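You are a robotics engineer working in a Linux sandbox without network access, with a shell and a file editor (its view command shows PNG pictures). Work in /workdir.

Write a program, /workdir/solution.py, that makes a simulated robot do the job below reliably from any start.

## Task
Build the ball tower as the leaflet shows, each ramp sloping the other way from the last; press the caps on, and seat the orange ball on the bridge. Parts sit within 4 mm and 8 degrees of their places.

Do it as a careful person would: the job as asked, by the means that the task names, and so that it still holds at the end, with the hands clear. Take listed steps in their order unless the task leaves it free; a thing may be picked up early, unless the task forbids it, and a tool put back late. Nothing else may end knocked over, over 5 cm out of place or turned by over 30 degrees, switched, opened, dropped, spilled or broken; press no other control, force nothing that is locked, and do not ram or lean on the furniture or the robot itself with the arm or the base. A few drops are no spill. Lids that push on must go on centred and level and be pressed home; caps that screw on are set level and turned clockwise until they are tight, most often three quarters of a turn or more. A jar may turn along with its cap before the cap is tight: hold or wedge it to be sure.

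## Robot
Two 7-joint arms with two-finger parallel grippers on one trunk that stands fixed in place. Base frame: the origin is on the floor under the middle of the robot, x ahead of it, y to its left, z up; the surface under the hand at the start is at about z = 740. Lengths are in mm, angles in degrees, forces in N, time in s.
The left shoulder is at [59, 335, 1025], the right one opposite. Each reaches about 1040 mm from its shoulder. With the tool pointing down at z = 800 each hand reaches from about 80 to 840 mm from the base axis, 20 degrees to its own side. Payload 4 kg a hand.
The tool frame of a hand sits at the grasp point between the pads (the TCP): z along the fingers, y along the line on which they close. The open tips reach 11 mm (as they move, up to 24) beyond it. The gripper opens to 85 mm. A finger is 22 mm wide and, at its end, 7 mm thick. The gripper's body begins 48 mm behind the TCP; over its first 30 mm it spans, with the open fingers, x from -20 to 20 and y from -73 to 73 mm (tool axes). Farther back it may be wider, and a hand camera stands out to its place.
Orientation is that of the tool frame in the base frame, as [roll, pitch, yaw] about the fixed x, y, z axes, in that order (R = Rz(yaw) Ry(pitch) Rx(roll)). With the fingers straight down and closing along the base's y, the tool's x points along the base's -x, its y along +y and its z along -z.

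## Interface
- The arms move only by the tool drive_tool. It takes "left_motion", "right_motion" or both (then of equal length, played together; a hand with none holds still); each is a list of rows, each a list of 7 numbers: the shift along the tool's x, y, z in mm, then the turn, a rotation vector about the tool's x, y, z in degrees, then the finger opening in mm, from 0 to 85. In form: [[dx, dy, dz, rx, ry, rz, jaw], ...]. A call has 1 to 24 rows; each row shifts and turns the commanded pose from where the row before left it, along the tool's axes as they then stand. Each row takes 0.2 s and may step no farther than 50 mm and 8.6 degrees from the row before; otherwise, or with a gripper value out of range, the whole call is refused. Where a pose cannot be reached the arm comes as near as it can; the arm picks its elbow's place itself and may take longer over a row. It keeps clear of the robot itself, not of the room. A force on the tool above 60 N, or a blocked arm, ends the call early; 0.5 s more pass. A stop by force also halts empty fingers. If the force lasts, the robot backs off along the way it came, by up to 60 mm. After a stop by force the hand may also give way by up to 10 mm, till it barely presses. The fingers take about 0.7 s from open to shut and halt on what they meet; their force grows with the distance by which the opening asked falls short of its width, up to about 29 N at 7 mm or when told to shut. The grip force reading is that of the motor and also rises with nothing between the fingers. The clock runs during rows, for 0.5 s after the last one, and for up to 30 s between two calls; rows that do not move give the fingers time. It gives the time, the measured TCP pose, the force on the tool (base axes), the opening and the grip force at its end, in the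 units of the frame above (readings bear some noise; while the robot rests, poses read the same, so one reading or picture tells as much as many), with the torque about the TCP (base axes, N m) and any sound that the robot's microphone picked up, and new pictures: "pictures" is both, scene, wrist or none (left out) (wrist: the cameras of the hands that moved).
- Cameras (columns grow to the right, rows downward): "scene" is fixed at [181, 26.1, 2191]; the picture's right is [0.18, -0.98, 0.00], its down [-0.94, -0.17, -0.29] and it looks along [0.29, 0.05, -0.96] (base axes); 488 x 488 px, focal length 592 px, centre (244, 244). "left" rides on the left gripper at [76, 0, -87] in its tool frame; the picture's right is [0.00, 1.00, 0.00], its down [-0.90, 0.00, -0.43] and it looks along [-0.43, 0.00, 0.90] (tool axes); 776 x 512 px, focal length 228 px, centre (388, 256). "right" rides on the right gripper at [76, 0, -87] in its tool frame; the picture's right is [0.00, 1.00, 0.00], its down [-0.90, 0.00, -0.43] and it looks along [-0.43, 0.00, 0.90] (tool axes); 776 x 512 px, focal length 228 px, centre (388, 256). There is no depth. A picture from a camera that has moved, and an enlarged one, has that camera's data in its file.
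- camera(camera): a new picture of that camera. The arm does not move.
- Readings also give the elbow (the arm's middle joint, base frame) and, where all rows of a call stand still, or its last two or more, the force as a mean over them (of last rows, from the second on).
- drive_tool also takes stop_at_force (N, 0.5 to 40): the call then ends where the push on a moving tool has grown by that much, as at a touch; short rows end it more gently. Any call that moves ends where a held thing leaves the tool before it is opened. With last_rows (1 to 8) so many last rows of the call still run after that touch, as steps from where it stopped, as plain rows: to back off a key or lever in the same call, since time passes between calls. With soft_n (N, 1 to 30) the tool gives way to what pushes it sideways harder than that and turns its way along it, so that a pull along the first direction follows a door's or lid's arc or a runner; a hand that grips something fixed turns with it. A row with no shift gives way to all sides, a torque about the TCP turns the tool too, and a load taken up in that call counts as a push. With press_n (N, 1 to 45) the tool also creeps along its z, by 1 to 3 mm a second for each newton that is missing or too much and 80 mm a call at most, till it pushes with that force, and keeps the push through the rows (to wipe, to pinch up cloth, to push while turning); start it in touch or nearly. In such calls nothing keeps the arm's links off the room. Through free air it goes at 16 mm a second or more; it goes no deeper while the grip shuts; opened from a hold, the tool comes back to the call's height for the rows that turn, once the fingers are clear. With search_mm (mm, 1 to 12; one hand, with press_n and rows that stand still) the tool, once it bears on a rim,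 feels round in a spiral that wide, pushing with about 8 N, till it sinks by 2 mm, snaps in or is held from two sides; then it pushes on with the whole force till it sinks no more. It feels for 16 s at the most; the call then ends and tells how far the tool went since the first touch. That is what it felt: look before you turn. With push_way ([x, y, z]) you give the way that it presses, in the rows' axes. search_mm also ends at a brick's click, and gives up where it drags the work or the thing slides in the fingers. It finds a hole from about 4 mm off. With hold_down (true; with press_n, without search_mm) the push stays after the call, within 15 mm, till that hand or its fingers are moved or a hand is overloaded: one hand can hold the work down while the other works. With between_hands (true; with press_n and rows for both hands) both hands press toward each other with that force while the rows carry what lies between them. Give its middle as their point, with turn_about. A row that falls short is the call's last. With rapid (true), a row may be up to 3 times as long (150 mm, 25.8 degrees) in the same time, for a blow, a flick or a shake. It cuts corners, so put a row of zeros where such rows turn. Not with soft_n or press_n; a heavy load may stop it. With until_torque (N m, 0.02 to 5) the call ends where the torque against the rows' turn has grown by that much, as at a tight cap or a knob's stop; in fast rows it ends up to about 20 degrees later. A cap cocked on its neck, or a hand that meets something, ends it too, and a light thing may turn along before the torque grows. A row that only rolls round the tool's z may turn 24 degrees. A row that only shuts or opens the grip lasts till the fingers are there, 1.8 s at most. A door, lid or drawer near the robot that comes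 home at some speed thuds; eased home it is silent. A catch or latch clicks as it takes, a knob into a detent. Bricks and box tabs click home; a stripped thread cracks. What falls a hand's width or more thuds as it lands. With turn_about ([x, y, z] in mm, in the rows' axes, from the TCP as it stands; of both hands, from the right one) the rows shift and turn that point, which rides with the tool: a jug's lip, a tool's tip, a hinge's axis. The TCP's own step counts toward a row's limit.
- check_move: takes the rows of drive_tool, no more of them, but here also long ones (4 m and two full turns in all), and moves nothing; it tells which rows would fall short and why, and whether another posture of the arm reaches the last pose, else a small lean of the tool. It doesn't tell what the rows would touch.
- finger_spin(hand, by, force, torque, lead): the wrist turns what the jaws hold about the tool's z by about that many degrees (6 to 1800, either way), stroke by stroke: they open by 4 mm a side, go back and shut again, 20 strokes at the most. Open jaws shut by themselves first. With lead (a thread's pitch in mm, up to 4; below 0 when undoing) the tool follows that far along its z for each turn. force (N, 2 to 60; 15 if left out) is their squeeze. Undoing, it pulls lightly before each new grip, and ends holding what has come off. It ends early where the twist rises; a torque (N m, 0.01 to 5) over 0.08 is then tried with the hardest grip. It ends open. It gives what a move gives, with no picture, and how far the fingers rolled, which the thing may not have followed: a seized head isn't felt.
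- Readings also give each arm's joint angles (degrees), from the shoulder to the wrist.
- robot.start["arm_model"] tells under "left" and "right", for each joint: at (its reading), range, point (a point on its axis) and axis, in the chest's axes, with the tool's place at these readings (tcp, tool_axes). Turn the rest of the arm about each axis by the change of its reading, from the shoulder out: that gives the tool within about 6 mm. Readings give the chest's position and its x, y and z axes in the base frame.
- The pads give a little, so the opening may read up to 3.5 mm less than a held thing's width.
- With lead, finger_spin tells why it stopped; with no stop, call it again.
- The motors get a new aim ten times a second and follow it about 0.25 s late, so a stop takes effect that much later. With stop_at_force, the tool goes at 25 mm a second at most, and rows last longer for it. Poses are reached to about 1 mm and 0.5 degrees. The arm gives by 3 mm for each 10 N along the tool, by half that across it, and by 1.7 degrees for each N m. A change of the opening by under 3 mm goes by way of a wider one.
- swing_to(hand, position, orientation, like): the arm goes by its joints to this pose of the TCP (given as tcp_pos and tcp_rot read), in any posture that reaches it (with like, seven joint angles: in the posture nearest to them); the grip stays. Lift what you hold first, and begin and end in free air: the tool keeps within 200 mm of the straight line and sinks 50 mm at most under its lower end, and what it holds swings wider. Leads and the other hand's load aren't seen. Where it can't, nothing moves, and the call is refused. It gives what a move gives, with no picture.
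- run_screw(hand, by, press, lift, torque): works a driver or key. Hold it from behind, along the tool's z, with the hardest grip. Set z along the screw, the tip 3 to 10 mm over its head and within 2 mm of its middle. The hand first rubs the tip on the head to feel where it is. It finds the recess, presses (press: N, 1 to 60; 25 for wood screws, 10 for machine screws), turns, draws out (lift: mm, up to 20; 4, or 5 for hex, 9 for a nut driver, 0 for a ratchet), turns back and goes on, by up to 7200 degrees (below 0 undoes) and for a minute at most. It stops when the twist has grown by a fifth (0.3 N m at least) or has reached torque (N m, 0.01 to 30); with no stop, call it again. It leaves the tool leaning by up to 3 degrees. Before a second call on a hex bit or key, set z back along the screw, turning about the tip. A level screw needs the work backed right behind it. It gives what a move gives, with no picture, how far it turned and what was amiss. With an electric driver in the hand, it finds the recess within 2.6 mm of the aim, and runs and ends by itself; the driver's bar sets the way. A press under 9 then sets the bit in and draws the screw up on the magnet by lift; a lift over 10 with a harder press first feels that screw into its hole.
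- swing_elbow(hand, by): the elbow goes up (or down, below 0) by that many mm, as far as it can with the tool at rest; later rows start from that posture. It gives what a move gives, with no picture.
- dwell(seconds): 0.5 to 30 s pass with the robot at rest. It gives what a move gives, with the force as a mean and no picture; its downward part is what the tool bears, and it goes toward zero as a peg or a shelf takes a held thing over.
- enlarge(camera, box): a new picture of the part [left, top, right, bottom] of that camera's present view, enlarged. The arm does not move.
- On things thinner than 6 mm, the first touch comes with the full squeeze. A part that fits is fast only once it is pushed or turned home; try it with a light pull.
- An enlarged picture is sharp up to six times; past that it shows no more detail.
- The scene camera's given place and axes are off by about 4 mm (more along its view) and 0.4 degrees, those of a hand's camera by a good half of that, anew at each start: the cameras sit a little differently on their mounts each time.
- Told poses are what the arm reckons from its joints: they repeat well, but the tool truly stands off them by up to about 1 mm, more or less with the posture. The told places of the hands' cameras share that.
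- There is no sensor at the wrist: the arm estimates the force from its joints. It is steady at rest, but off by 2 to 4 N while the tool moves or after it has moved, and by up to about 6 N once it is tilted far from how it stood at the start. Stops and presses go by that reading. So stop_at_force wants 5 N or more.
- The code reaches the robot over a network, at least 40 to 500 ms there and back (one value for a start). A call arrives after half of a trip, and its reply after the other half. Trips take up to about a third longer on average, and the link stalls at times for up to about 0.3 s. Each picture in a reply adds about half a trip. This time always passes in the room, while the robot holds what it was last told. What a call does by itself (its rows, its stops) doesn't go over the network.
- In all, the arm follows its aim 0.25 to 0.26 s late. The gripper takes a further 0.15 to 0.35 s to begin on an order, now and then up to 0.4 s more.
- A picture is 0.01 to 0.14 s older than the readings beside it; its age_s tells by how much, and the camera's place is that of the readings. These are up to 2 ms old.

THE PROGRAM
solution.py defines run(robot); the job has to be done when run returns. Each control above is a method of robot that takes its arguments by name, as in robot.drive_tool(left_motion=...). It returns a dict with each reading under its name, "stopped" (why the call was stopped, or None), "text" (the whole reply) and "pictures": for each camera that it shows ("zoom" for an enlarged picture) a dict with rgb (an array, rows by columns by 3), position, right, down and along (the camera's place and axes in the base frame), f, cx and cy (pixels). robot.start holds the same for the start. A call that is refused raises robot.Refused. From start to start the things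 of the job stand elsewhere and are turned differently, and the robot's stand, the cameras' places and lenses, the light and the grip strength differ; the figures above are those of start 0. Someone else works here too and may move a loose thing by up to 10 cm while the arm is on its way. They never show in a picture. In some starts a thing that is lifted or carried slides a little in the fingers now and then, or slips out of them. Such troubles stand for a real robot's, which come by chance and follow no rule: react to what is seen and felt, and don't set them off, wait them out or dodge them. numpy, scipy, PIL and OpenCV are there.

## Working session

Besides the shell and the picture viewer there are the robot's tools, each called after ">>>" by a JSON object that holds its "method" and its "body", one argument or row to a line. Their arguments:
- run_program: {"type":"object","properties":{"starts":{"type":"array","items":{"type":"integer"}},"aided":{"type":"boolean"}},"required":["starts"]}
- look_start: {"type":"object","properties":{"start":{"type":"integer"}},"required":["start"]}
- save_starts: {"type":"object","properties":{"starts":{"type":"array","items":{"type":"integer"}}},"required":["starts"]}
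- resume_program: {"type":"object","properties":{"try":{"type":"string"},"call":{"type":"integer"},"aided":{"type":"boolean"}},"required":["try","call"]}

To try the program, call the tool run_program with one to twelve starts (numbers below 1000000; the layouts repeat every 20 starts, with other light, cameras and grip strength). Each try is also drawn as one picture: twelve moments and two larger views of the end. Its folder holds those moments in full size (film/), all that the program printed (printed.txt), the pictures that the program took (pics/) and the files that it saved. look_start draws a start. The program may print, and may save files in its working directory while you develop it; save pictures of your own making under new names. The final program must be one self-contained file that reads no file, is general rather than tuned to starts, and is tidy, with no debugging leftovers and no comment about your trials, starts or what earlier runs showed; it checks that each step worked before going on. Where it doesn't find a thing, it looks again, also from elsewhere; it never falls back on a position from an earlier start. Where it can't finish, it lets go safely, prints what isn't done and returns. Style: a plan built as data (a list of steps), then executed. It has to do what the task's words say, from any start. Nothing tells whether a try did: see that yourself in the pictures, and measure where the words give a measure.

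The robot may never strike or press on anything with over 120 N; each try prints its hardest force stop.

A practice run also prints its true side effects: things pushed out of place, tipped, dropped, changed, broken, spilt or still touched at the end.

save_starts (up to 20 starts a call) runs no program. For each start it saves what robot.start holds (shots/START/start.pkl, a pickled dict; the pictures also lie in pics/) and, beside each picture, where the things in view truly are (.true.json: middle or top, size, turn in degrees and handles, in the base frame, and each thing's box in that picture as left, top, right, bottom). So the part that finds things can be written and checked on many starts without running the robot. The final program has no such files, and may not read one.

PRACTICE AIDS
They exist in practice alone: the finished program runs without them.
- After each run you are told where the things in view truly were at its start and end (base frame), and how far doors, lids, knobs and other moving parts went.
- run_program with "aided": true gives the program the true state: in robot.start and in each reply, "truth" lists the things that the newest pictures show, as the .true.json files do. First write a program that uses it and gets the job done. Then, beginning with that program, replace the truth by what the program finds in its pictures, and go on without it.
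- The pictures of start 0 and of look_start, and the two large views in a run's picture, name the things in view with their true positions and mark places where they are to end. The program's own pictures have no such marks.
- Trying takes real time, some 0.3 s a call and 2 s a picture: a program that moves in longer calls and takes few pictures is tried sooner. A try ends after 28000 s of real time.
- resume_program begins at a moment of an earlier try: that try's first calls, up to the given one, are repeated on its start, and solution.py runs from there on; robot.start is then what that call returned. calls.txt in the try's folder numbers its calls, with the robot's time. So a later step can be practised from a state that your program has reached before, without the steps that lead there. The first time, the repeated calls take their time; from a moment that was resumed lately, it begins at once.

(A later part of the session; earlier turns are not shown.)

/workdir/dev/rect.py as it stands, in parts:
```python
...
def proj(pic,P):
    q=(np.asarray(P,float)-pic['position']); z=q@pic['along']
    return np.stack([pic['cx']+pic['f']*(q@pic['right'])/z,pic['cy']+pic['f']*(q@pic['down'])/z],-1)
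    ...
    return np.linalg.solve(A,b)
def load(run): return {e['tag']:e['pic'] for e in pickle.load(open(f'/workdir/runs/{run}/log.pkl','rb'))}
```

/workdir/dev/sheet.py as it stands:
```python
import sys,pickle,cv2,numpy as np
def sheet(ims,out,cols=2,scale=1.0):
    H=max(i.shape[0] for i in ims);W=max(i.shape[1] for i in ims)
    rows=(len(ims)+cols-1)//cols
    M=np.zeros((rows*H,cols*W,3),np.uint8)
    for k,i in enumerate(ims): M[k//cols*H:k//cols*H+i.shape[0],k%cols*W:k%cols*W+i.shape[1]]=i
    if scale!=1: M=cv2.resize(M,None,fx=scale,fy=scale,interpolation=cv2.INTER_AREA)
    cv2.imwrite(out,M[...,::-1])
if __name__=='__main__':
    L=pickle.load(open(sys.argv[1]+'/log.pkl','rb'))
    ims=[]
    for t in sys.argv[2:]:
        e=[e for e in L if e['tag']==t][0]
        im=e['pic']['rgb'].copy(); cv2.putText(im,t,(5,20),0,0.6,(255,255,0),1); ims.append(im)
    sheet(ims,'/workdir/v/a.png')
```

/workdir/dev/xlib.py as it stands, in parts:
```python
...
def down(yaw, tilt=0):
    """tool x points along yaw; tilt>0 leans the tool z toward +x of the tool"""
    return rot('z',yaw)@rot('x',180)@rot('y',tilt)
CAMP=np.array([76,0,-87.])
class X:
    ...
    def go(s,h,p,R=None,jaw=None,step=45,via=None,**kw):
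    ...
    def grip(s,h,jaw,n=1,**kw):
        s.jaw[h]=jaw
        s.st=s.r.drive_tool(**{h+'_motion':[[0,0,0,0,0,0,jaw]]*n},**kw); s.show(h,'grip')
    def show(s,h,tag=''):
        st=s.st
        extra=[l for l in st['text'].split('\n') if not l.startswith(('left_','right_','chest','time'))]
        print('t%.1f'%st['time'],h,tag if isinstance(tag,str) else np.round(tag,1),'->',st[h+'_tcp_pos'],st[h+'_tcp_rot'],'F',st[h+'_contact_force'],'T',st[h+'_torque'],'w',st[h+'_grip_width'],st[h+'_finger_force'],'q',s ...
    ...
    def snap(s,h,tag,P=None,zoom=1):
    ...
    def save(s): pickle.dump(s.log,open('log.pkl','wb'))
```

```bash
cd /workdir; cat > dev/e3.py <<'EOF'
def run(robot):
    x=X(robot); L='left'; Rr='right'
    def cam_at(h,C,R,**k): x.go(h,np.array(C)-R@CAMP,R,**k); x.st=robot.dwell(seconds=0.6); x.show(h,'settled')
    def aim(h,P,yaw,dist,tilt=0,elev=75,**k):
        a=np.radians(yaw); e=np.radians(elev)
        cam_at(h,np.array(P)+dist*np.array([np.cos(a)*np.cos(e),np.sin(a)*np.cos(e),np.sin(e)]),down(yaw,tilt),**k)
    x.go(Rr,[400,-450,1050])
    for yaw in (180,240,300,360,60,100):
        aim(L,[557,115,760],yaw,290); x.snap(L,'base%d'%yaw,[557,115,760],2)
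        if yaw in (180,300,60):
            aim(L,[540,90,760],yaw,160,elev=70); x.snap(L,'guidesB%d'%yaw,[540,90,760],3)
            aim(L,[590,190,760],yaw,160,elev=70); x.snap(L,'guidesA%d'%yaw,[590,190,760],3)
    for yaw in (60,330,240):
        aim(L,[655,455,755],yaw,230,elev=60); x.snap(L,'bridge%d'%yaw,[655,455,755],2)
        x.snap(L,'bridge_f%d'%yaw,[645,530,765],5)
        aim(L,[550,455,755],yaw,230,elev=60); x.snap(L,'ramp%d'%yaw,[550,455,755],2)
    for yaw in (240,330,60):
        aim(L,[418,192,750],yaw,170,elev=60); x.snap(L,'catch%d'%yaw,[418,192,750],4)
    for yaw in (60,300,200):
        aim(L,[684,91,750],yaw,200,elev=62); x.snap(L,'runout%d'%yaw,[684,91,750],3)
    aim(L,[700,215,750],200,150,elev=60); x.snap(L,'cap1',[690,205,750],6); x.snap(L,'ball1',[740,250,750],6)
    aim(L,[700,215,750],200,170,tilt=-25,elev=35); x.snap(L,'cap2',[690,205,750],6); x.snap(L,'ball2',[740,250,750],6)
    x.go(L,[500,250,950],down(200))
    for w in (85,60,45,29,23,10,0):
        x.grip(L,w,4); x.snap(L,'Lw%d'%w,[388,384],2); x.snap(L,'Lf%d'%w)
    x.save()
EOF
cat dev/xlib.py dev/e3.py > solution.py
```

```text
(no output)
```

>>> {"method": "run_program", "body": {
  "starts": [0],
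  "aided": true
}}

```text
start 0: the program ran to its end; ended at 123 s after 106 calls; force stops 0; side effects: none; picture: runs/005_start0/film.png
truly, at the start (base frame, mm): tower base middle [557.0, 115.0, 755.0], turned -90.0 degrees; run-out middle [684.0, 91.0, 754.0], turned -98.0 degrees; catch pad middle [418.0, 192.0, 749.0], turned -82.0 degrees; yellow pillar middle [435.0, -31.0, 764.0], turned -87.0 degrees; yellow pillar middle [730.0, -214.0, 764.0], turned 157.0 degrees; tower ramp middle [418.0, 427.0, 759.0], turned 56.0 degrees; blue pillar middle [713.0, -360.0, 760.0], turned 102.0 degrees; red pillar middle [376.0, 11.0, 753.0], turned 123.0 degrees; tower ramp middle [507.0, -184.0, 759.0], turned -88.0 degrees; blue pillar middle [664.0, -141.0, 760.0], turned 32.0 degrees; red pillar middle [825.0, -244.0, 753.0], turned -25.0 degrees; tower ramp middle [550.0, 455.0, 759.0], turned -89.0 degrees; blue pillar middle [755.0, -130.0, 760.0], turned 99.0 degrees; red pillar middle [399.0, -156.0, 753.0], turned 159.0 degrees; tower ramp middle [588.0, -215.0, 759.0], turned -86.0 degrees; blue pillar middle [681.0, -217.0, 760.0], turned -69.0 degrees
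truly, at the end (base frame, mm): tower base middle [557.0, 115.0, 755.0], turned -90.0 degrees; run-out middle [684.0, 91.0, 754.0], turned -98.0 degrees; catch pad middle [418.0, 192.0, 749.0], turned -82.0 degrees; yellow pillar middle [435.0, -31.0, 764.0], turned -87.0 degrees; yellow pillar middle [730.0, -214.0, 764.0], turned 157.0 degrees; tower ramp middle [418.0, 427.0, 759.0], turned 56.0 degrees; blue pillar middle [713.0, -360.0, 760.0], turned 102.0 degrees; red pillar middle [376.0, 11.0, 753.0], turned 123.0 degrees; tower ramp middle [507.0, -184.0, 759.0], turned -88.0 degrees; blue pillar middle [664.0, -141.0, 760.0], turned 32.0 degrees; red pillar middle [825.0, -244.0, 753.0], turned -25.0 degrees; tower ramp middle [550.0, 455.0, 759.0], turned -89.0 degrees; blue pillar middle [755.0, -130.0, 760.0], turned 99.0 degrees; red pillar middle [399.0, -156.0, 753.0], turned 159.0 degrees; tower ramp middle [588.0, -215.0, 759.0], turned -86.0 degrees; blue pillar middle [681.0, -217.0, 760.0], turned -69.0 degrees
.2] [-179.8, 25.0, -160.0] F [1.7, 0.8, 0.7] T [-0.07, 0.46, -0.14] w 85.3 0.1 q [25.3, 46.4, 10.1, 91.9, 20.7, 23.8, 122.7] el [337.9, 203.9, 1314.1] None ["left joints allow a turn about the tool's z of: [80.0, -360.0]"]
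t103.5 left settled -> [668.8, 203.4, 800.5] [-180.0, 24.9, -160.0] F [1.5, 0.9, 0.6] T [-0.05, 0.39, -0.19] w 85.3 0.0 q [25.4, 46.5, 10.1, 91.8, 20.7, 24.0, 122.7] el [339.0, 203.0, 1313.1] None []
t105.9 left [500 250 950] -> [499.5, 248.9, 949.9] [-179.7, 0.5, -160.1] F [2.0, -1.2, -3.1] T [0.25, 0.26, -0.17] w 85.3 0.0 q [4.5, 24.0, -8.2, 95.0, 3.9, 60.8, 146.2] el [230.1, 322.2, 1409.9] None ["left joints allow a turn about the tool's z of: [90.0, -360.0]"]
t107.4 left grip -> [499.8, 249.1, 949.8] [-179.9, 0.3, -160.0] F [2.3, -1.2, -2.1] T [0.29, 0.39, -0.07] w 85.3 0.1 q [4.6, 24.2, -8.2, 94.7, 3.9, 61.1, 146.1] el [230.9, 322.1, 1409.2] None ["left joints allow a turn about the tool's z of: [90.0, -360.0]"]
t110.1 left grip -> [499.9, 249.1, 949.9] [180.0, -0.2, -160.0] F [2.5, -1.1, -1.9] T [0.26, 0.44, 0.14] w 60.5 0.1 q [4.4, 24.5, -8.2, 94.2, 3.7, 61.8, 146.3] el [232.8, 322.0, 1408.0] None ["left joints allow a turn about the tool's z of: [90.0, -360.0]"]
t112.6 left grip -> [499.9, 249.0, 949.9] [180.0, -0.2, -160.0] F [2.6, -1.3, -2.0] T [0.26, 0.47, 0.06] w 45.1 0.0 q [4.4, 24.5, -8.2, 94.2, 3.7, 61.8, 146.3] el [232.8, 322.0, 1408.0] None ["left joints allow a turn about the tool's z of: [90.0, -360.0]"]
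t115.0 left grip -> [499.9, 249.0, 949.9] [180.0, -0.2, -160.0] F [2.6, -1.2, -1.8] T [0.27, 0.46, 0.04] w 29.2 0.1 q [4.4, 24.5, -8.2, 94.2, 3.7, 61.8, 146.3] el [232.8, 322.0, 1408.0] None ["left joints allow a turn about the tool's z of: [90.0, -360.0]"]
t117.3 left grip -> [499.9, 249.0, 949.9] [180.0, -0.2, -160.0] F [2.7, -1.4, -1.5] T [0.36, 0.46, 0.01] w 22.7 0.0 q [4.4, 24.5, -8.2, 94.2, 3.7, 61.8, 146.3] el [232.8, 322.0, 1408.0] None ["left joints allow a turn about the tool's z of: [90.0, -360.0]"]
t119.7 left grip -> [499.9, 249.0, 949.9] [180.0, -0.2, -160.0] F [2.8, -1.4, -1.5] T [0.36, 0.44, -0.02] w 10.0 0.0 q [4.4, 24.5, -8.2, 94.2, 3.7, 61.8, 146.3] el [232.8, 322.0, 1408.0] None ["left joints allow a turn about the tool's z of: [90.0, -360.0]"]
t122.1 left grip -> [499.9, 249.1, 949.9] [180.0, -0.2, -160.0] F [2.8, -1.4, -1.6] T [0.34, 0.45, -0.03] w 0.0 24.1 q [4.4, 24.5, -8.2, 94.2, 3.7, 61.8, 146.3] el [232.8, 322.0, 1408.0] None ["left joints allow a turn about the tool's z of: [90.0, -360.0]"]
```

```bash
cd /workdir; head -40 runs/005_start0/printed.txt | sed -e 's/ F \[.* q / q /' -e 's/\["left joints.*//' | cut -c1-200; python3 dev/sheet.py runs/005_start0 bridge240 bridge_f60 cap1 cap2 runout60 catch330
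```

```text
t3.0 right [ 400 -450 1050] -> [399.7, -449.1, 1050.4] [179.9, 0.1, -180.0] q [-74.3, 22.3, -75.8, 95.9, 21.9, 79.1, 175.4] el [92.2, -481.0, 1416.0] None ["right joints allow a turn about the tool's 
t4.7 left [557.9 115.  953.1] -> [558.4, 114.5, 952.5] [179.9, 0.0, 180.0] q [7.7, 39.3, -29.5, 72.6, 19.1, 72.9, 142.9] el [322.1, 301.0, 1353.0] None 
t6.0 left settled -> [558.4, 115.0, 953.0] [180.0, 0.0, 180.0] q [7.5, 39.1, -29.5, 72.8, 19.0, 72.8, 142.9] el [322.0, 302.3, 1353.1] None []
t7.5 left [561.3  90.  823.4] -> [561.5, 89.3, 823.1] [179.9, 0.0, 180.0] q [11.3, 49.2, -26.6, 79.3, 23.8, 57.0, 137.1] el [372.2, 274.0, 1302.0] None 
t8.8 left settled -> [561.3, 90.0, 823.3] [180.0, 0.0, 180.0] q [11.1, 49.1, -26.6, 79.6, 23.9, 56.8, 137.1] el [371.0, 275.0, 1301.9] None []
t10.3 left [611.3 190.  823.4] -> [611.5, 189.0, 823.3] [-179.8, -0.1, -180.0] q [0.2, 50.7, -26.7, 76.2, 23.7, 58.7, 149.2] el [384.1, 335.1, 1294.0] None 
t11.6 left settled -> [611.1, 189.8, 823.2] [-180.0, 0.0, -179.9] q [0.4, 50.5, -26.5, 76.4, 23.8, 58.5, 149.0] el [382.9, 333.8, 1295.1] None []
t14.2 left [557.5 115.8 953.1] -> [557.4, 115.5, 953.1] [-179.7, 0.1, -119.7] q [15.1, 36.5, -14.8, 73.7, 9.3, 70.7, 89.6] el [301.9, 271.0, 1364.0] None 
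t15.5 left settled -> [557.7, 115.7, 953.0] [-179.7, 0.1, -119.9] q [15.0, 36.5, -14.8, 73.7, 9.4, 70.7, 89.8] el [301.9, 271.0, 1364.0] None []
t18.1 left [556.5 115.8 953.1] -> [557.0, 115.9, 953.2] [179.8, 0.1, -59.9] q [22.5, 35.7, -1.0, 73.6, 0.5, 70.9, 36.5] el [289.0, 241.0, 1367.1] None 
t19.4 left settled -> [556.9, 116.5, 952.6] [179.8, 0.1, -60.1] q [22.5, 35.7, -1.1, 73.7, 0.5, 70.8, 36.6] el [289.0, 241.0, 1367.1] None []
t21.0 left [529.4 108.4 823.4] -> [528.9, 108.4, 824.1] [179.8, 0.1, -60.1] q [25.2, 41.9, 0.1, 88.7, -0.2, 49.6, 35.2] el [316.0, 215.2, 1337.9] None 
t22.3 left settled -> [528.8, 108.8, 824.1] [179.8, 0.1, -60.1] q [25.1, 41.8, 0.1, 88.8, -0.3, 49.5, 35.2] el [316.0, 216.0, 1338.0] None []
t23.8 left [579.4 208.4 823.4] -> [579.3, 207.7, 822.7] [179.9, 0.0, -60.1] q [12.6, 43.5, -0.8, 85.6, 0.6, 51.0, 46.6] el [344.0, 271.9, 1330.1] None 
t25.1 left settled -> [579.7, 208.9, 823.5] [-179.7, -0.1, -60.0] q [12.8, 43.3, -0.6, 85.8, 0.7, 50.7, 46.4] el [342.0, 272.1, 1330.9] None []
t27.6 left [556.1 115.  953.1] -> [556.3, 114.3, 953.2] [179.8, 0.2, 0.3] q [31.5, 35.8, 14.9, 74.1, -9.4, 71.4, -16.6] el [274.2, 205.9, 1364.9] None 
t28.9 left settled -> [556.3, 114.3, 953.0] [179.8, 0.3, 0.1] q [31.4, 35.9, 14.8, 74.1, -9.4, 71.4, -16.4] el [275.0, 206.1, 1364.9] None []
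t31.6 left [556.5 114.2 953.1] -> [555.9, 113.9, 953.2] [179.8, -0.3, 60.0] q [40.2, 37.2, 30.3, 75.0, -18.4, 72.4, -69.5] el [260.1, 169.0, 1357.8] None 
t33.0 left settled -> [556.2, 114.0, 952.8] [179.8, -0.3, 59.9] q [40.2, 37.2, 30.3, 75.0, -18.4, 72.4, -69.5] el [260.1, 169.0, 1357.8] None []
t35.0 left [529.4  71.6 823.4] -> [529.0, 72.0, 823.0] [-179.9, -0.2, 59.9] q [44.0, 45.4, 26.4, 85.7, -22.7, 54.3, -70.9] el [281.0, 125.2, 1318.1] None 
t36.3 left settled -> [529.3, 72.2, 823.5] [-179.9, -0.1, 59.9] q [43.9, 45.4, 26.4, 85.8, -22.7, 54.3, -70.9] el [281.0, 125.2, 1318.1] None []
t37.9 left [579.4 171.6 823.4] -> [578.4, 172.0, 822.9] [-179.9, 0.1, 60.3] q [32.0, 46.2, 26.8, 84.2, -23.4, 55.4, -59.1] el [322.8, 172.9, 1314.2] None 
t39.2 left settled -> [578.6, 171.8, 823.3] [-180.0, 0.1, 60.4] q [32.0, 46.2, 26.8, 84.2, -23.4, 55.3, -59.2] el [322.0, 173.0, 1314.1] None []
t41.4 left [557.2 114.1 953.1] -> [557.3, 113.5, 953.5] [-179.9, 0.2, 99.7] q [44.6, 39.3, 40.0, 74.6, -25.2, 74.9, -104.3] el [257.1, 145.1, 1348.0] None 
t42.6 left settled -> [557.4, 113.6, 952.7] [-179.8, 0.2, 99.6] q [44.6, 39.3, 39.9, 74.6, -25.2, 74.9, -104.2] el [257.0, 146.1, 1348.1] None []
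t46.1 left [674.5 488.8 867.2] -> [673.5, 488.0, 870.3] [-179.9, -0.5, 60.0] q [-3.3, 53.9, 27.2, 56.8, -22.3, 73.4, -33.4] el [401.1, 355.1, 1270.1] None 
t47.3 left settled -> [673.4, 488.1, 870.1] [-179.9, -0.5, 60.1] q [-3.3, 54.0, 27.2, 56.8, -22.3, 73.4, -33.4] el [401.1, 356.0, 1270.0] None []
t50.0 left [569.5 488.8 867.2] -> [569.9, 490.5, 866.1] [-180.0, 0.2, 60.0] q [-1.2, 42.1, 28.8, 83.5, -22.0, 60.3, -25.3] el [343.8, 342.0, 1334.9] None 
t51.2 left settled -> [569.9, 490.4, 866.2] [-180.0, 0.2, 60.1] q [-1.2, 42.1, 28.8, 83.5, -22.0, 60.2, -25.3] el [343.8, 342.0, 1334.9] None []
t54.7 left [688.8 435.5 867.2] -> [689.4, 435.5, 867.1] [-180.0, 0.2, -30.0] q [-7.2, 53.8, 6.0, 54.1, -4.9, 72.5, 42.3] el [397.0, 377.9, 1273.1] None 
t56.0 left settled -> [689.3, 435.5, 867.5] [-180.0, 0.2, -30.0] q [-7.2, 53.7, 6.0, 54.2, -4.9, 72.4, 42.2] el [395.9, 378.1, 1273.0] None []
t57.9 left [583.8 435.5 867.2] -> [582.8, 435.6, 867.2] [180.0, -0.5, -29.9] q [-8.8, 39.6, 5.0, 83.7, -4.2, 56.6, 44.9] el [325.0, 376.8, 1349.2] None 
t59.1 left settled -> [583.3, 435.7, 867.0] [179.9, -0.3, -29.9] q [-8.8, 39.8, 5.0, 83.3, -4.2, 57.0, 44.8] el [326.0, 377.0, 1348.0] None []
t63.2 left [635.5 421.2 867.2] -> [635.1, 420.9, 867.8] [-179.9, 0.0, -120.2] q [-17.6, 47.1, -16.9, 70.5, 13.6, 64.2, 120.1] el [351.0, 428.0, 1312.9] None 
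t64.5 left settled -> [635.0, 420.9, 867.6] [-179.9, -0.1, -120.2] q [-17.6, 47.1, -16.9, 70.5, 13.6, 64.2, 120.1] el [351.0, 428.1, 1312.0] None []
t66.5 left [530.5 421.2 867.2] -> [530.1, 421.6, 866.8] [-179.8, 0.0, -120.2] q [-23.1, 35.5, -18.5, 94.7, 13.4, 51.9, 119.7] el [281.0, 431.1, 1369.0] None 
t67.7 left settled -> [530.5, 421.4, 866.5] [-179.9, -0.1, -120.2] q [-23.1, 35.6, -18.5, 94.5, 13.4, 52.1, 119.7] el [281.1, 431.1, 1367.9] None []
t70.9 left [413.5 184.2 810.2] -> [416.3, 183.6, 810.0] [180.0, 0.1, -119.6] q [11.2, 32.3, -15.2, 116.2, 15.0, 33.4, 82.8] el [280.2, 292.0, 1381.0] None 
t72.2 left settled -> [416.2, 183.7, 809.9] [179.9, 0.1, -119.6] q [11.2, 32.3, -15.2, 116.2, 15.0, 33.4, 82.8] el [280.2, 292.0, 1381.0] None []
t75.5 left [425.8 187.5 810.2] -> [425.2, 188.1, 810.2] [-179.8, 0.2, -30.2] q [28.7, 31.7, 10.4, 115.5, -9.5, 33.7, 18.3] el [257.1, 228.0, 1382.0] None 
```

View /workdir/v/a.png

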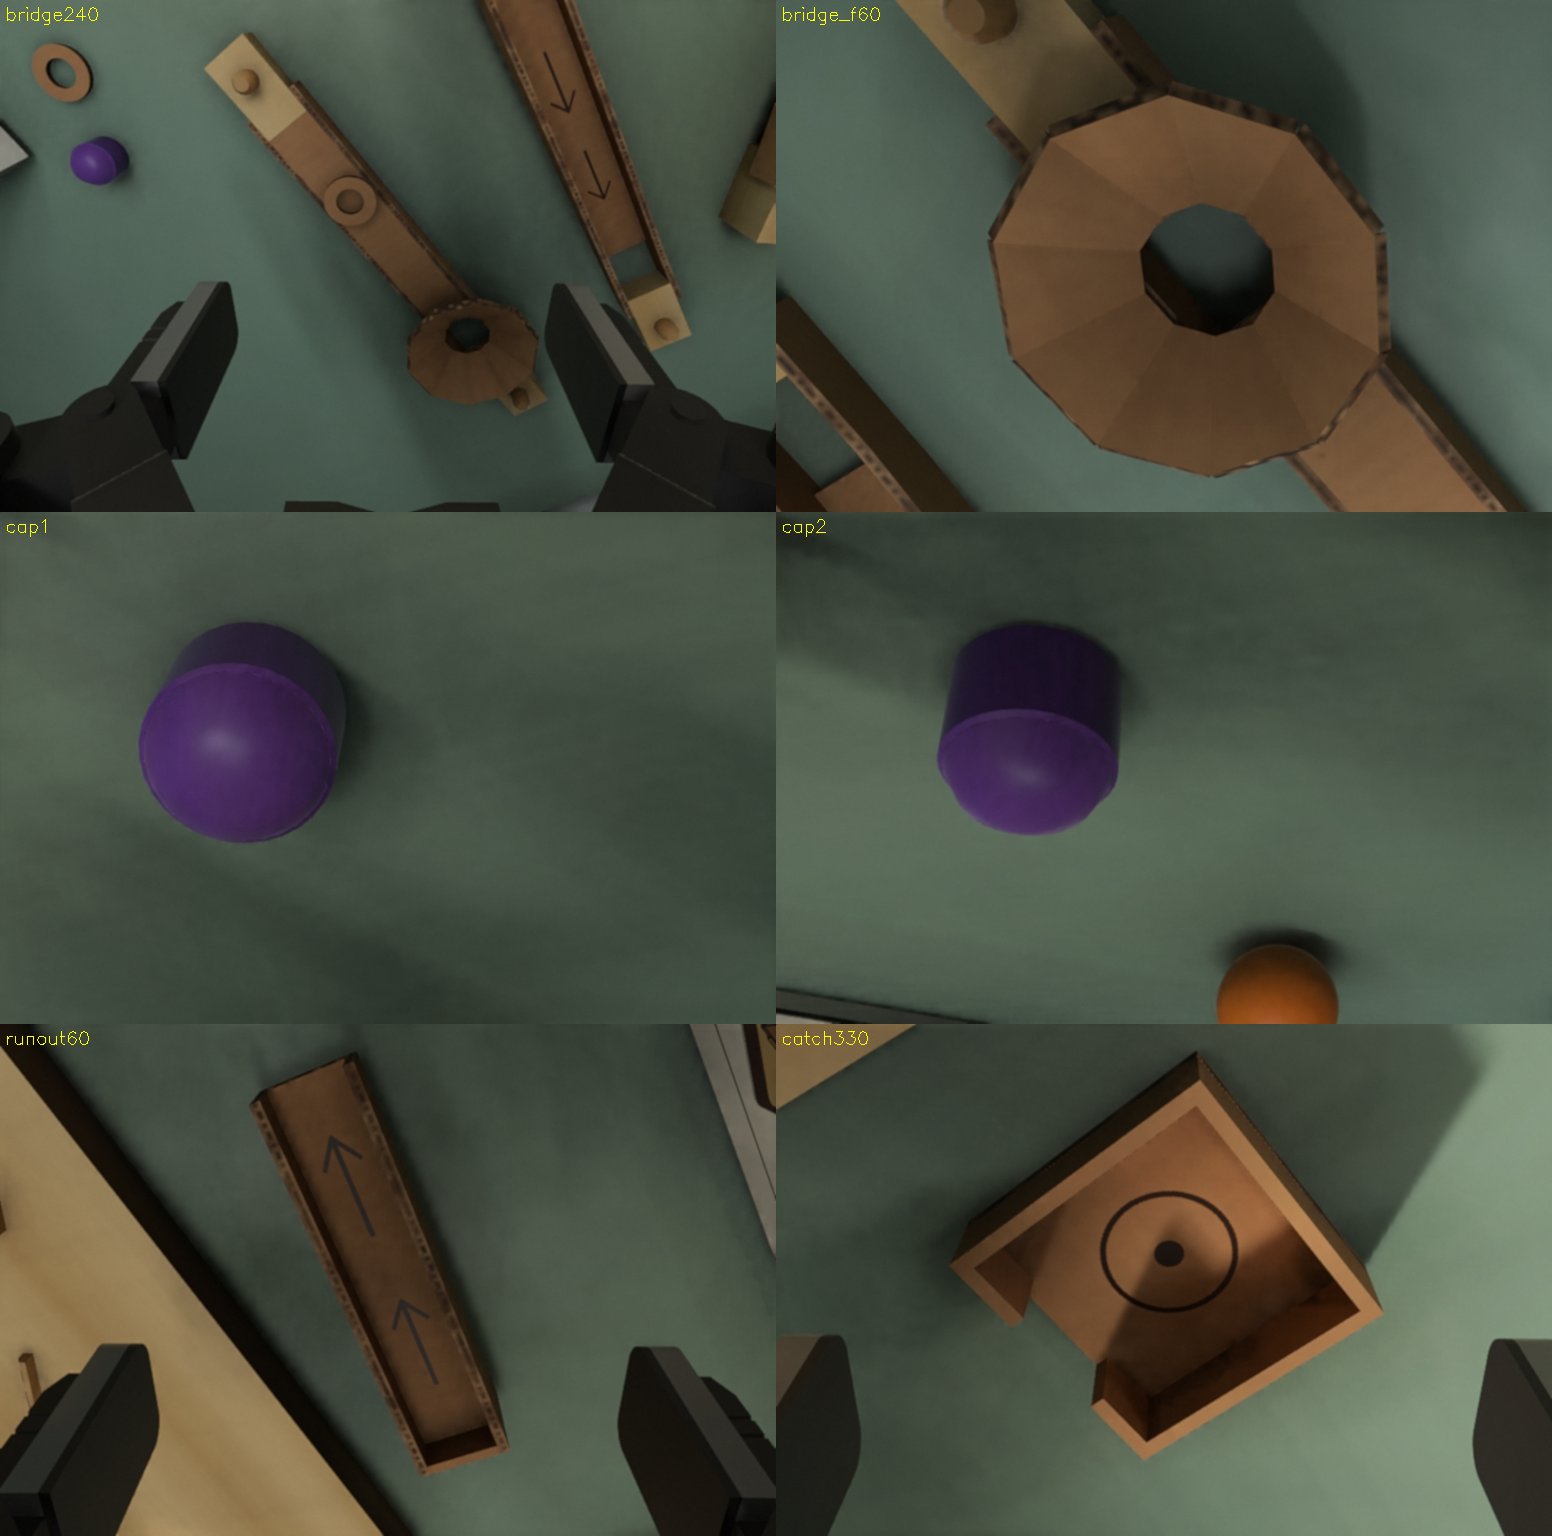

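```bash
mkdir -p /workdir/src; cd /workdir/src; cat > 10_math.py <<'EOF'
"""Builds the ball tower of the leaflet with a two-armed robot.

The hand cameras find the parts: a colour search gives rough places, and the edges of each
part's solid model are then fitted to enlarged pictures. The job is a list of steps (PLAN),
each of which fetches one part, measures it in the fingers, sets it on its seat and checks it.
Lengths are in mm and angles in degrees; a pose is a 4 x 4 matrix in the robot's base frame.
"""
import itertools
from dataclasses import dataclass, field

import cv2
import numpy as np
from scipy import ndimage
from scipy.optimize import least_squares
from scipy.spatial import ConvexHull
from scipy.spatial.transform import Rotation

HANDS = ("left", "right")
UP = np.array([0.0, 0.0, 1.0])


# ---------------------------------------------------------------- poses

def pose(position=(0, 0, 0), rotation=None):
    matrix = np.eye(4)
    matrix[:3, 3] = position
    if rotation is not None:
        matrix[:3, :3] = rotation
    return matrix


def turn(axis, angle):
    return pose(rotation=Rotation.from_euler(axis, angle, degrees=True).as_matrix())


def shift(x=0.0, y=0.0, z=0.0):
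    return pose((x, y, z))


def upright(x, y, z, yaw=0.0):
    return shift(x, y, z) @ turn("z", yaw)


def nudge(step):
    """The pose for a shift (three numbers) and a rotation vector (three more)."""
    return pose(step[:3], Rotation.from_rotvec(np.asarray(step[3:], float), degrees=True).as_matrix())


def step_of(matrix):
    return np.r_[matrix[:3, 3], Rotation.from_matrix(matrix[:3, :3]).as_rotvec(degrees=True)]


def inverse(matrix):
    return pose(-matrix[:3, :3].T @ matrix[:3, 3], matrix[:3, :3].T)


def apply(matrix, points):
    return np.asarray(points, float) @ matrix[:3, :3].T + matrix[:3, 3]


def yaw_of(matrix):
    return float(np.degrees(np.arctan2(matrix[1, 0], matrix[0, 0])))


def lean_of(matrix):
    return float(np.degrees(np.arccos(np.clip(matrix[2, 2], -1, 1))))


def wrap(angle):
    return (angle + 180.0) % 360.0 - 180.0


def norm(vectors):
    return np.linalg.norm(vectors, axis=-1)


def apart(a, b):
    """The level distance between two poses."""
    return float(norm(a[:2, 3] - b[:2, 3]))


def circle(radius, count, z=0.0, centre=(0.0, 0.0), start=0.0):
    angles = np.radians(start) + np.arange(count) * 2 * np.pi / count
    return np.c_[centre[0] + radius * np.cos(angles), centre[1] + radius * np.sin(angles), np.full(count, z)]


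def corners(xs, ys, zs):
    return np.array(list(itertools.product(xs, ys, zs)), float)


EOF
cat > 20_shape.py <<'EOF'
# ---------------------------------------------------------------- solid models

class Shape:
    """A part as convex solids, with the edges that a camera can see on it."""

    def __init__(self, spacing):
        self.spacing = spacing
        self.solids = []
        self.faces = []
        self.lathes = []
        self.balls = []
        self.points = np.zeros((0, 3))
        self.tangents = np.zeros((0, 3))

    def _edge_points(self, points, tangents):
        self.points = np.vstack([self.points, points])
        self.tangents = np.vstack([self.tangents, tangents])

    def line(self, *path):
        path = np.array(path, float)
        for a, b in zip(path, path[1:]):
            count = int(norm(b - a) / self.spacing + 0.73) or 1
            along = (np.arange(count)[:, None] + 0.5) / count
            self._edge_points(a + along * (b - a), np.tile((b - a) / norm(b - a), (count, 1)))

    def ring(self, radius, z, centre=(0.0, 0.0)):
        count = max(int(2 * np.pi * radius / self.spacing + 0.73), 10)
        self._edge_points(circle(radius, count, z, centre), circle(1.0, count, start=90))

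    def solid(self, points, edges=True):
        points = np.array(points, float)
        hull = ConvexHull(points)
        self.solids.append(points)
        self.faces.append(np.unique(hull.equations.round(4), axis=0))
        creases = set()
        for i, j in itertools.product(range(len(hull.simplices)), range(3)):
            if edges and hull.equations[i, :3] @ hull.equations[hull.neighbors[i, j], :3] < 0.95:
                creases.add(tuple(sorted(np.delete(hull.simplices[i], j))))
        for a, b in sorted(creases):
            self.line(points[a], points[b])

    def box(self, xs, ys, zs, edges=True):
        self.solid(corners(xs, ys, zs), edges)

    def plate(self, outline, ys, edges=True):
        """An outline in x and z, drawn out along y."""
        self.solid([(x, y, z) for x, z in outline for y in ys], edges)

    def lathe(self, profile, centre=(0.0, 0.0), rings=()):
        """A round body from (radius, height) pairs; rings picks the pairs that are sharp edges."""
        self.solid(np.vstack([circle(r, 16, z, centre) for r, z in profile]), edges=False)
        self.lathes.append((np.array(centre, float), np.array(profile, float)))
        for index in rings:
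            self.ring(*profile[index], centre)

    def ball(self, radius, centre):
        centre = np.array(centre, float)
        levels = np.radians(np.arange(-75, 76, 30))
        self.solid(centre + np.vstack([circle(radius * np.cos(a), 10, radius * np.sin(a)) for a in levels]), False)
        self.balls.append((centre, radius))

    def _contours(self, eye):
        """Where the round bodies turn away from the eye."""
        for centre, profile in self.lathes:
            reach = max(norm(eye[:2] - centre), 1e-6)
            bearing = np.arctan2(*(eye[:2] - centre)[::-1])
            for (r0, z0), (r1, z1) in zip(profile, profile[1:]):
                cosine = (r0 + (r0 - r1) / (z1 - z0) * (z0 - eye[2])) / reach
                if abs(cosine) >= 1:
                    continue
                count = int((z1 - z0) / self.spacing + 0.73) or 1
                along = (np.arange(count)[:, None] + 0.5) / count
                for angle in bearing + np.arccos(cosine) * np.array([-1, 1]):
                    out = np.array([np.cos(angle), np.sin(angle)])
                    a, b = np.r_[centre + r0 * out, z0], np.r_[centre + r1 * out, z1]
                    yield a + along * (b - a), np.tile((b - a) / norm(b - a), (count, 1))
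        for centre, radius in self.balls:
            sight = eye - centre
            axes = Rotation.align_vectors([sight], [UP])[0].as_matrix()
            sine = radius / norm(sight)
            rim = circle(radius * np.sqrt(1 - sine ** 2), 40, radius * sine)
            yield centre + rim @ axes.T, circle(1.0, 40, start=90) @ axes.T

    def edges(self, eye):
        points, tangents = zip((self.points, self.tangents), *self._contours(eye))
        return np.vstack(points), np.vstack(tangents)

    def hides(self, points, eye):
        """Which of the points lie behind a solid, seen from the eye."""
        hidden = np.zeros(len(points), bool)
        for faces in self.faces:
            at_point = points @ faces[:, :3].T + faces[:, 3] + 0.08
            rate = faces[:, :3] @ eye + faces[:, 3] + 0.08 - at_point
            crossing = -at_point / np.where(np.abs(rate) < 1e-9, 1e-9, rate)
            enter = np.where(rate < 0, crossing, 0).max(1).clip(0)
            leave = np.where(rate >= 0, crossing, 1).min(1).clip(max=1)
            hidden |= enter < leave
        return hidden

    def distance(self, points):
        """About how far each point is from the solids, and never more than it truly is."""
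        return np.min([(points @ faces[:, :3].T + faces[:, 3]).max(1) for faces in self.faces], axis=0)

    @property
    def vertices(self):
        return np.vstack(self.solids)


EOF
cat > ../dev/geo.py <<'EOF'
import sys,pickle
exec(open('/workdir/src/10_math.py').read()); exec(open('/workdir/src/20_shape.py').read())
np.set_printoptions(precision=2,suppress=True,linewidth=200)
def peg(s,g,c,z):
    s.lathe([(g['pr'],z),(g['pr'],z+g['ph']),(g['pt'],z+10)],c,rings=(0,2))
def arrow(s,x0,x1,zf,hl,hw):
    p=lambda x,y:(x,y,zf(x)+0.15)
    for o in (-.5,.5):
        s.line(p(x0,o),p(x1+2,o))
        for k in (-1,1): s.line(p(x1+o*1.4,0),p(x1+hl+o*1.4,k*hw))
def base(g):
    s=Shape(5.0); r=g['cr']; L,W=g['L'],g['W']
    out=[(sx*(L-r+r*np.cos(a)),sy*(W-r+r*np.sin(a))) for sx,sy,o in((1,1,1),(-1,1,-1),(-1,-1,1),(1,-1,-1)) for a in np.radians(np.linspace(0,90,5))[::o]]
    s.solid([(x,y,z) for x,y in out for z in (0,20)],False)
    for z in (0,20): s.line(*[(x,y,z) for x,y in out+out[:1]])
    for k in(-1,1): peg(s,g,(k*g['px']+g['p0'],g['py']),20)
    F=upright(g['ox'],g['oy'],20,g['oa'])
    def ridge(x,y,a,l):
        pts=[(u,v,z) for u in(-l,l) for v,z in((-g['gw'],0),(g['gw'],0),(-g['gw'],g['gs']),(g['gw'],g['gs']),(0,g['gh']))]
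        s.solid(apply(F@upright(x,y,0,a),pts))
    for k in(-1,1):
        ridge(g['r1'],k*g['rw'],0,g['l1']);ridge(g['r2'],k*g['rw'],0,g['l1']);ridge(g['c1'],k*g['cw'],0,g['l2'])
    ridge(g['e0'],0,90,g['l3']);ridge(g['e1'],0,90,g['l2'])
    return s
def ramp(g):
    s=Shape(4.0)
    s.box((-g['L'],-g['b']),(-g['wi'],g['wi']),(0,g['h0']));s.box((g['b'],g['L']),(-g['wi'],g['wi']),(0,g['h1']))
    peg(s,g,(-g['px'],0),g['h0']);peg(s,g,(g['px'],0),g['h1'])
    for k in(-1,1):
        ys=(k*g['wi'],k*g['wo'])
        xs=[-g['e'],g['k0'],g['k1'],g['e']];zs=[g['t0'],g['t0'],g['t1'],g['t1']]
        for i in range(3): s.plate([(xs[i],zs[i]),(xs[i+1],zs[i+1]),(xs[i+1],zs[i+1]-g['wh']),(xs[i],zs[i]-g['wh'])],ys,False)
        for y in ys: s.line(*[(x,y,z) for x,z in zip(xs,zs)])
        s.line(*[(x,ys[1],z-g['wh']) for x,z in zip(xs,zs)])
        for i in(0,3): s.line((xs[i],ys[0],zs[i]),(xs[i],ys[1],zs[i]),(xs[i],ys[1],zs[i]-g['wh']))
    s.plate([(g['f0'],g['fz0']),(g['b'],g['fz1']),(g['b'],g['fz1']-3),(g['f0'],g['fz0']-3)],(-g['wi'],g['wi']))
    zf=lambda x:g['fz0']+(g['fz1']-g['fz0'])*(x-g['f0'])/(g['b']-g['f0'])
    arrow(s,g['a0'],g['a1'],zf,g['hl'],g['hw']);arrow(s,g['a2'],g['a3'],zf,g['hl'],g['hw'])
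    return s
def bridge(g):
    s=Shape(4.0);h=g['h0']
    s.box((-g['L'],-g['b']),(-g['wi'],g['wi']),(0,h));s.box((g['b'],g['L']),(-g['wi'],g['wi']),(0,h))
    peg(s,g,(-g['px'],0),h);peg(s,g,(g['px'],0),h)
    for k in(-1,1): s.box((-g['e'],g['e']),(k*g['wi'],k*g['wo']),(0,h))
    s.box((-66,g['b']),(-g['wi'],g['wi']),(h-3,h),False)
    c=(g['rx'],0); s.lathe([(g['ro'],h),(g['ro'],g['rz'])],c,(0,1)); s.ring(g['ri'],g['rz'],c)
    c=(g['fx'],0); top=circle(g['fo'],10,g['fz'],c); low=circle(g['fi'],10,g['fl'],c); rim=circle(g['fo']+g['ft'],10,g['fz']-g['fd'],c)
    for i in range(10): s.solid([top[i],top[i-1],rim[i],rim[i-1],low[i],low[i-1]],False)
    for o in (top,low,rim): s.line(*o,o[0])
    return s
def runout(g):
    s=Shape(3.0);L=g['L']
    zt=lambda x:g['t0']+(g['t1']-g['t0'])*(x+L)/(2*L)
    for k in(-1,1): s.plate([(-L,0),(-L,g['t0']),(L,g['t1']),(L,0)],(k*g['wi'],k*g['wo']))
    s.box((g['b'],L),(-g['wi'],g['wi']),(0,g['tb']))
    s.plate([(-L,0),(-L,g['fz0']),(g['b'],g['fz1']),(g['b'],0)],(-g['wi'],g['wi']))
    zf=lambda x:g['fz0']+(g['fz1']-g['fz0'])*(x+L)/(g['b']+L)
    arrow(s,g['a0'],g['a1'],zf,g['hl'],g['hw']);arrow(s,g['a2'],g['a3'],zf,g['hl'],g['hw'])
    return s
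def catch(g):
    s=Shape(3.0);L,I,h,o=g['L'],g['I'],g['h'],g['o']
    s.box((-L,L),(-L,L),(0,g['fz']),False)
    for xs,ys in (((I,L),(-L,L)),((-L,L),(I,L)),((-L,L),(-L,-I)),((-L,-I),(o,L)),((-L,-I),(-L,-o))): s.box(xs,ys,(0,h),False)
    out=[(-L,o),(-L,L),(L,L),(L,-L),(-L,-L),(-L,-o),(-I,-o),(-I,-I),(I,-I),(I,I),(-I,I),(-I,o)]
    s.line(*[(x,y,h) for x,y in out+out[:1]]); s.line(*[(x,y,0) for x,y in out[1:5]+out[1:2]])
    for x,y in out: s.line((x,y,g['fz']),(x,y,h))
    for r in (g['r0'],g['r1'],g['r2']): s.ring(r,g['fz']+.15)
    return s
def cap(g):
    s=Shape(1.5)
    s.lathe([(g['r'],0),(g['r'],g['h'])],rings=(0,1))
    s.lathe([(g['dr']*np.cos(a),g['dz']+g['dh']*np.sin(a)) for a in np.radians([0,20,35,50,65,80])])
    return s
def ball(g):
    s=Shape(1.5); s.ball(g['r'],(0,0,g['r'])); return s
def pillar(g):
    s=Shape(1.5); s.lathe([(g['r'],0),(g['r'],g['h']-g['c']),(g['r']-g['c'],g['h'])],rings=(0,1)); peg(s,g,(0,0),g['h']); return s
PG=dict(pr=5.2,ph=6.5,pt=3.2)
G=dict(
 base=dict(PG,cr=12,L=145,W=77,px=115,p0=0,py=43.5,ox=-13,oy=2.5,oa=-32.3,gw=1.5,gs=2,gh=4,r1=-60,r2=0,rw=16.7,l1=10,c1=57.5,cw=30.2,l2=14,e0=-94.5,e1=87.5,l3=6),
 ramp=dict(PG,L=130,b=90,wi=11.5,wo=14.5,h0=14,h1=28,px=115,e=102,k0=-66,k1=90,t0=14,t1=28,wh=14,f0=-66,fz0=3,fz1=17,a0=52,a1=21,a2=0,a3=-30.5,hl=8,hw=6.5),
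 bridge=dict(PG,L=130,b=90,wi=11.5,wo=14.5,h0=14,px=115,e=102,rx=50,ro=12.5,ri=6.5,rz=17,fx=-78,fo=33,fz=32,fi=11.5,fl=15,ft=1.3,fd=1.5),
 runout=dict(L=61,t0=16,t1=28,wi=11.5,wo=14.5,b=58,tb=28,fz0=4,fz1=16,a0=39,a1=7.5,a2=-14,a3=-45,hl=8,hw=6.5),
 catch=dict(L=28,I=25,h=18,o=11.5,fz=3,r0=3,r1=12.2,r2=13.4),
 cap=dict(r=11.5,h=15,dr=10.8,dz=15,dh=8),ball=dict(r=8.5),pillar=dict(PG,r=11.5,h=38,c=.5))
def campose(pic):
    return pose(pic['position'],Rotation.from_matrix(np.c_[pic['right'],pic['down'],pic['along']]).as_matrix())
def project(pic,C,P):
    q=apply(inverse(C),P); return np.c_[pic['cx']-.5+pic['f']*q[:,0]/q[:,2],pic['cy']-.5+pic['f']*q[:,1]/q[:,2]],q[:,2]
def measure(pic,C,T,s,rng):
    eye=apply(inverse(T),C[:3,3]); P,Tn=s.edges(eye); ok=~s.hides(P,eye)
    uv,z=project(pic,C,apply(T,P)); t=project(pic,C,apply(T,P+.1*Tn))[0]-uv; t/=norm(t)[:,None]; n=t[:,::-1]*[1,-1]
    H,W=pic['rgb'].shape[:2]; ok&=(uv[:,0]>8)&(uv[:,0]<W-8)&(uv[:,1]>8)&(uv[:,1]<H-8)
    sc=np.median(pic['f']/z); r=max(int(rng*sc),3); off=np.arange(-r-8,r+9)
    im=pic['rgb'].astype(np.float32)
    prof=np.mean([cv2.remap(im,*np.float32(uv[:,None]+off[None,:,None]*n[:,None]+a*t[:,None]).transpose(2,0,1),cv2.INTER_LINEAR,borderMode=cv2.BORDER_REPLICATE) for a in np.linspace(-.7,.7,5)*sc],0)
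    g=ndimage.gaussian_filter1d(prof,.8,axis=1,order=1)/(ndimage.gaussian_filter1d(prof,5,axis=1)+12)
    l=g.mean(2); resp=np.sqrt(l**2+4*((g-l[...,None])**2).sum(2))
    pk=(resp>=np.roll(resp,1,1))&(resp>np.roll(resp,-1,1))&(abs(off)<=r)
    i=(resp*pk*np.exp(-.5*(off/r*1.5)**2)).argmax(1).clip(1,len(off)-2); k=np.arange(len(i))
    a,b,c=resp[k,i-1],resp[k,i],resp[k,i+1]; d=off[i]+.5*(a-c)/np.minimum(a-2*b+c,-1e-9)
    ok&=(b>.025)&pk[k,i]
    return dict(ok=ok,n=n,q=uv+d[:,None]*n,sc=pic['f']/z,eye=eye,uv=uv,vis=~s.hides(P,eye))
def load(run): return {e['tag']:e for e in pickle.load(open(f'/workdir/runs/{run}/log.pkl','rb'))}
def draw(pic,m):
    im=pic['rgb'].copy()
    for p,v,o in zip(m['uv'],m['vis'],m['ok']):
        if v and abs(p).max()<3000: cv2.circle(im,tuple(int(round(x*16)) for x in p),16,(0,255,255) if o else (255,0,0),-1,cv2.LINE_AA,4)
    return im
def solve(kind,pics,T0,cam,free,freecam=False,rngs=(2,1.5,1,.8,.6),jitter=True):
    g=dict(G[kind]); mk=globals()[kind]; T=T0.copy(); cam=np.array(cam,float); J=np.zeros((len(pics),3))
    for it,rng in enumerate(rngs):
        s=mk(g); Cs=[campose(p) for p in pics]
        ms=[measure(p,shift(*j)@C@nudge(cam),T,s,rng) for p,C,j in zip(pics,Cs,J)]
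        fr=free if it>0 else []
        def res(x,cache={}):
            key=tuple(x[9+J.size:])
            if key not in cache:
                g2=dict(g); 
                for k,v in zip(fr,key): g2[k]+=v
                s2=mk(g2); cache[key]=[s2.edges(m['eye'])[0] for m in ms]
            T2=T@upright(x[0],x[1],0,x[2]); c2=cam+x[3:9]*freecam; J2=J+x[9:9+J.size].reshape(-1,3)*jitter; out=[]
            for p,C,m,P,j in zip(pics,Cs,ms,cache[key],J2):
                if len(P)!=len(m['ok']): P=s.edges(m['eye'])[0]
                uv,_=project(p,shift(*j)@C@nudge(c2),apply(T2,P[m['ok']]))
                out.append(((uv-m['q'][m['ok']])*m['n'][m['ok']]).sum(1)/m['sc'][m['ok']]/.15)
            return np.concatenate(out+[J2.ravel()/.3,x*.3])
        x=np.zeros(9+J.size+len(fr)); 
        for _ in range(2):
            r=res(x); Jm=np.array([(res(x+.003*e)-r)/.003 for e in np.eye(len(x))]).T; nr=len(r)-J.size-len(x); dx=np.zeros(len(x))
            for k in range(8):
                w=1/np.sqrt(1+((r+Jm@dx)/(max(rng*2,1.2)))**2); w[nr:]=1
                dx=-np.linalg.lstsq(Jm*w[:,None],r*w,rcond=None)[0]
            x=x+dx
        T=T@upright(x[0],x[1],0,x[2]); cam=cam+x[3:9]*freecam; J=J+x[9:9+J.size].reshape(-1,3)*jitter
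        for k,v in zip(fr,x[9+J.size:]): g[k]+=v
    print(kind,'pose',T[:3,3],round(yaw_of(T),2),'cam',cam,'mad',round(np.median(abs(r[:nr]))*.15,3),nr); print({k:round(float(g[k]),2) for k in free}); print('jitter',J.ravel())
    s=mk(g); return [draw(p,measure(p,shift(*j)@campose(p)@nudge(cam),T,s,.6)) for p,j in zip(pics,J)],cam
EOF
cd ../dev; cat > g1.py <<'EOF'
from geo import *
from sheet import sheet
D=load('005_start0')
pics=[e['pic'] for t,e in D.items() if t.startswith('base')]
_,cam=solve('base',pics,upright(557,115,740,-90),np.zeros(6),[],True,(5,3,2,1))
pics=[e['pic'] for t,e in D.items() if t.startswith(('base','guides'))]
ims,cam=solve('base',pics,upright(557,115,740,-90),cam,'pr ph pt cr px p0 py oy oa gw gs gh r1 r2 rw l1 c1 cw l2 e0 e1 l3'.split(),True)
sheet(ims[:4],'/workdir/v/a.png')
EOF
time python3 g1.py
```

```text
base pose [557.25 114.44 740.  ] -93.9 cam [ 6.64  1.2  -1.29 -0.08 -2.23  3.11] mad 0.337 2306
{}
jitter [ 0.1  -0.35 -0.42  0.41  0.79 -0.21  0.31 -0.49  0.15 -0.11 -0.57  0.17 -0.41 -0.52  0.07 -0.3   1.14  0.24]
base pose [557.23 115.15 740.  ] -91.02 cam [ 1.2   1.37 -1.37 -0.03 -0.73  0.63] mad 0.284 2994
{'pr': 3.98, 'ph': 7.17, 'pt': 2.88, 'cr': 13.46, 'px': 114.69, 'p0': -0.16, 'py': 43.77, 'oy': 3.07, 'oa': -31.2, 'gw': 1.36, 'gs': 2.23, 'gh': 4.99, 'r1': -57.81, 'r2': 2.2, 'rw': 16.62, 'l1': 9.98, 'c1': 59.16, 'cw': 29.86, 'l2': 13.56, 'e0': -93.16, 'e1': 88.73, 'l3': 5.91}
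jitter [ 0.02 -0.2   0.13 -0.53 -0.12 -0.22 -0.2  -0.4  -0.51  0.12  0.31  0.19  0.12  0.41  0.02 -0.27  0.11 -0.11 -0.11  0.09  0.11  0.03  0.12  0.23 -0.27  0.16  0.05  0.7  -0.4  -0.26  0.53 -0.06  0.4
 -0.14 -0.01 -0.03]
real	0m4.281s
user	0m5.727s
sys	0m0.188s
```

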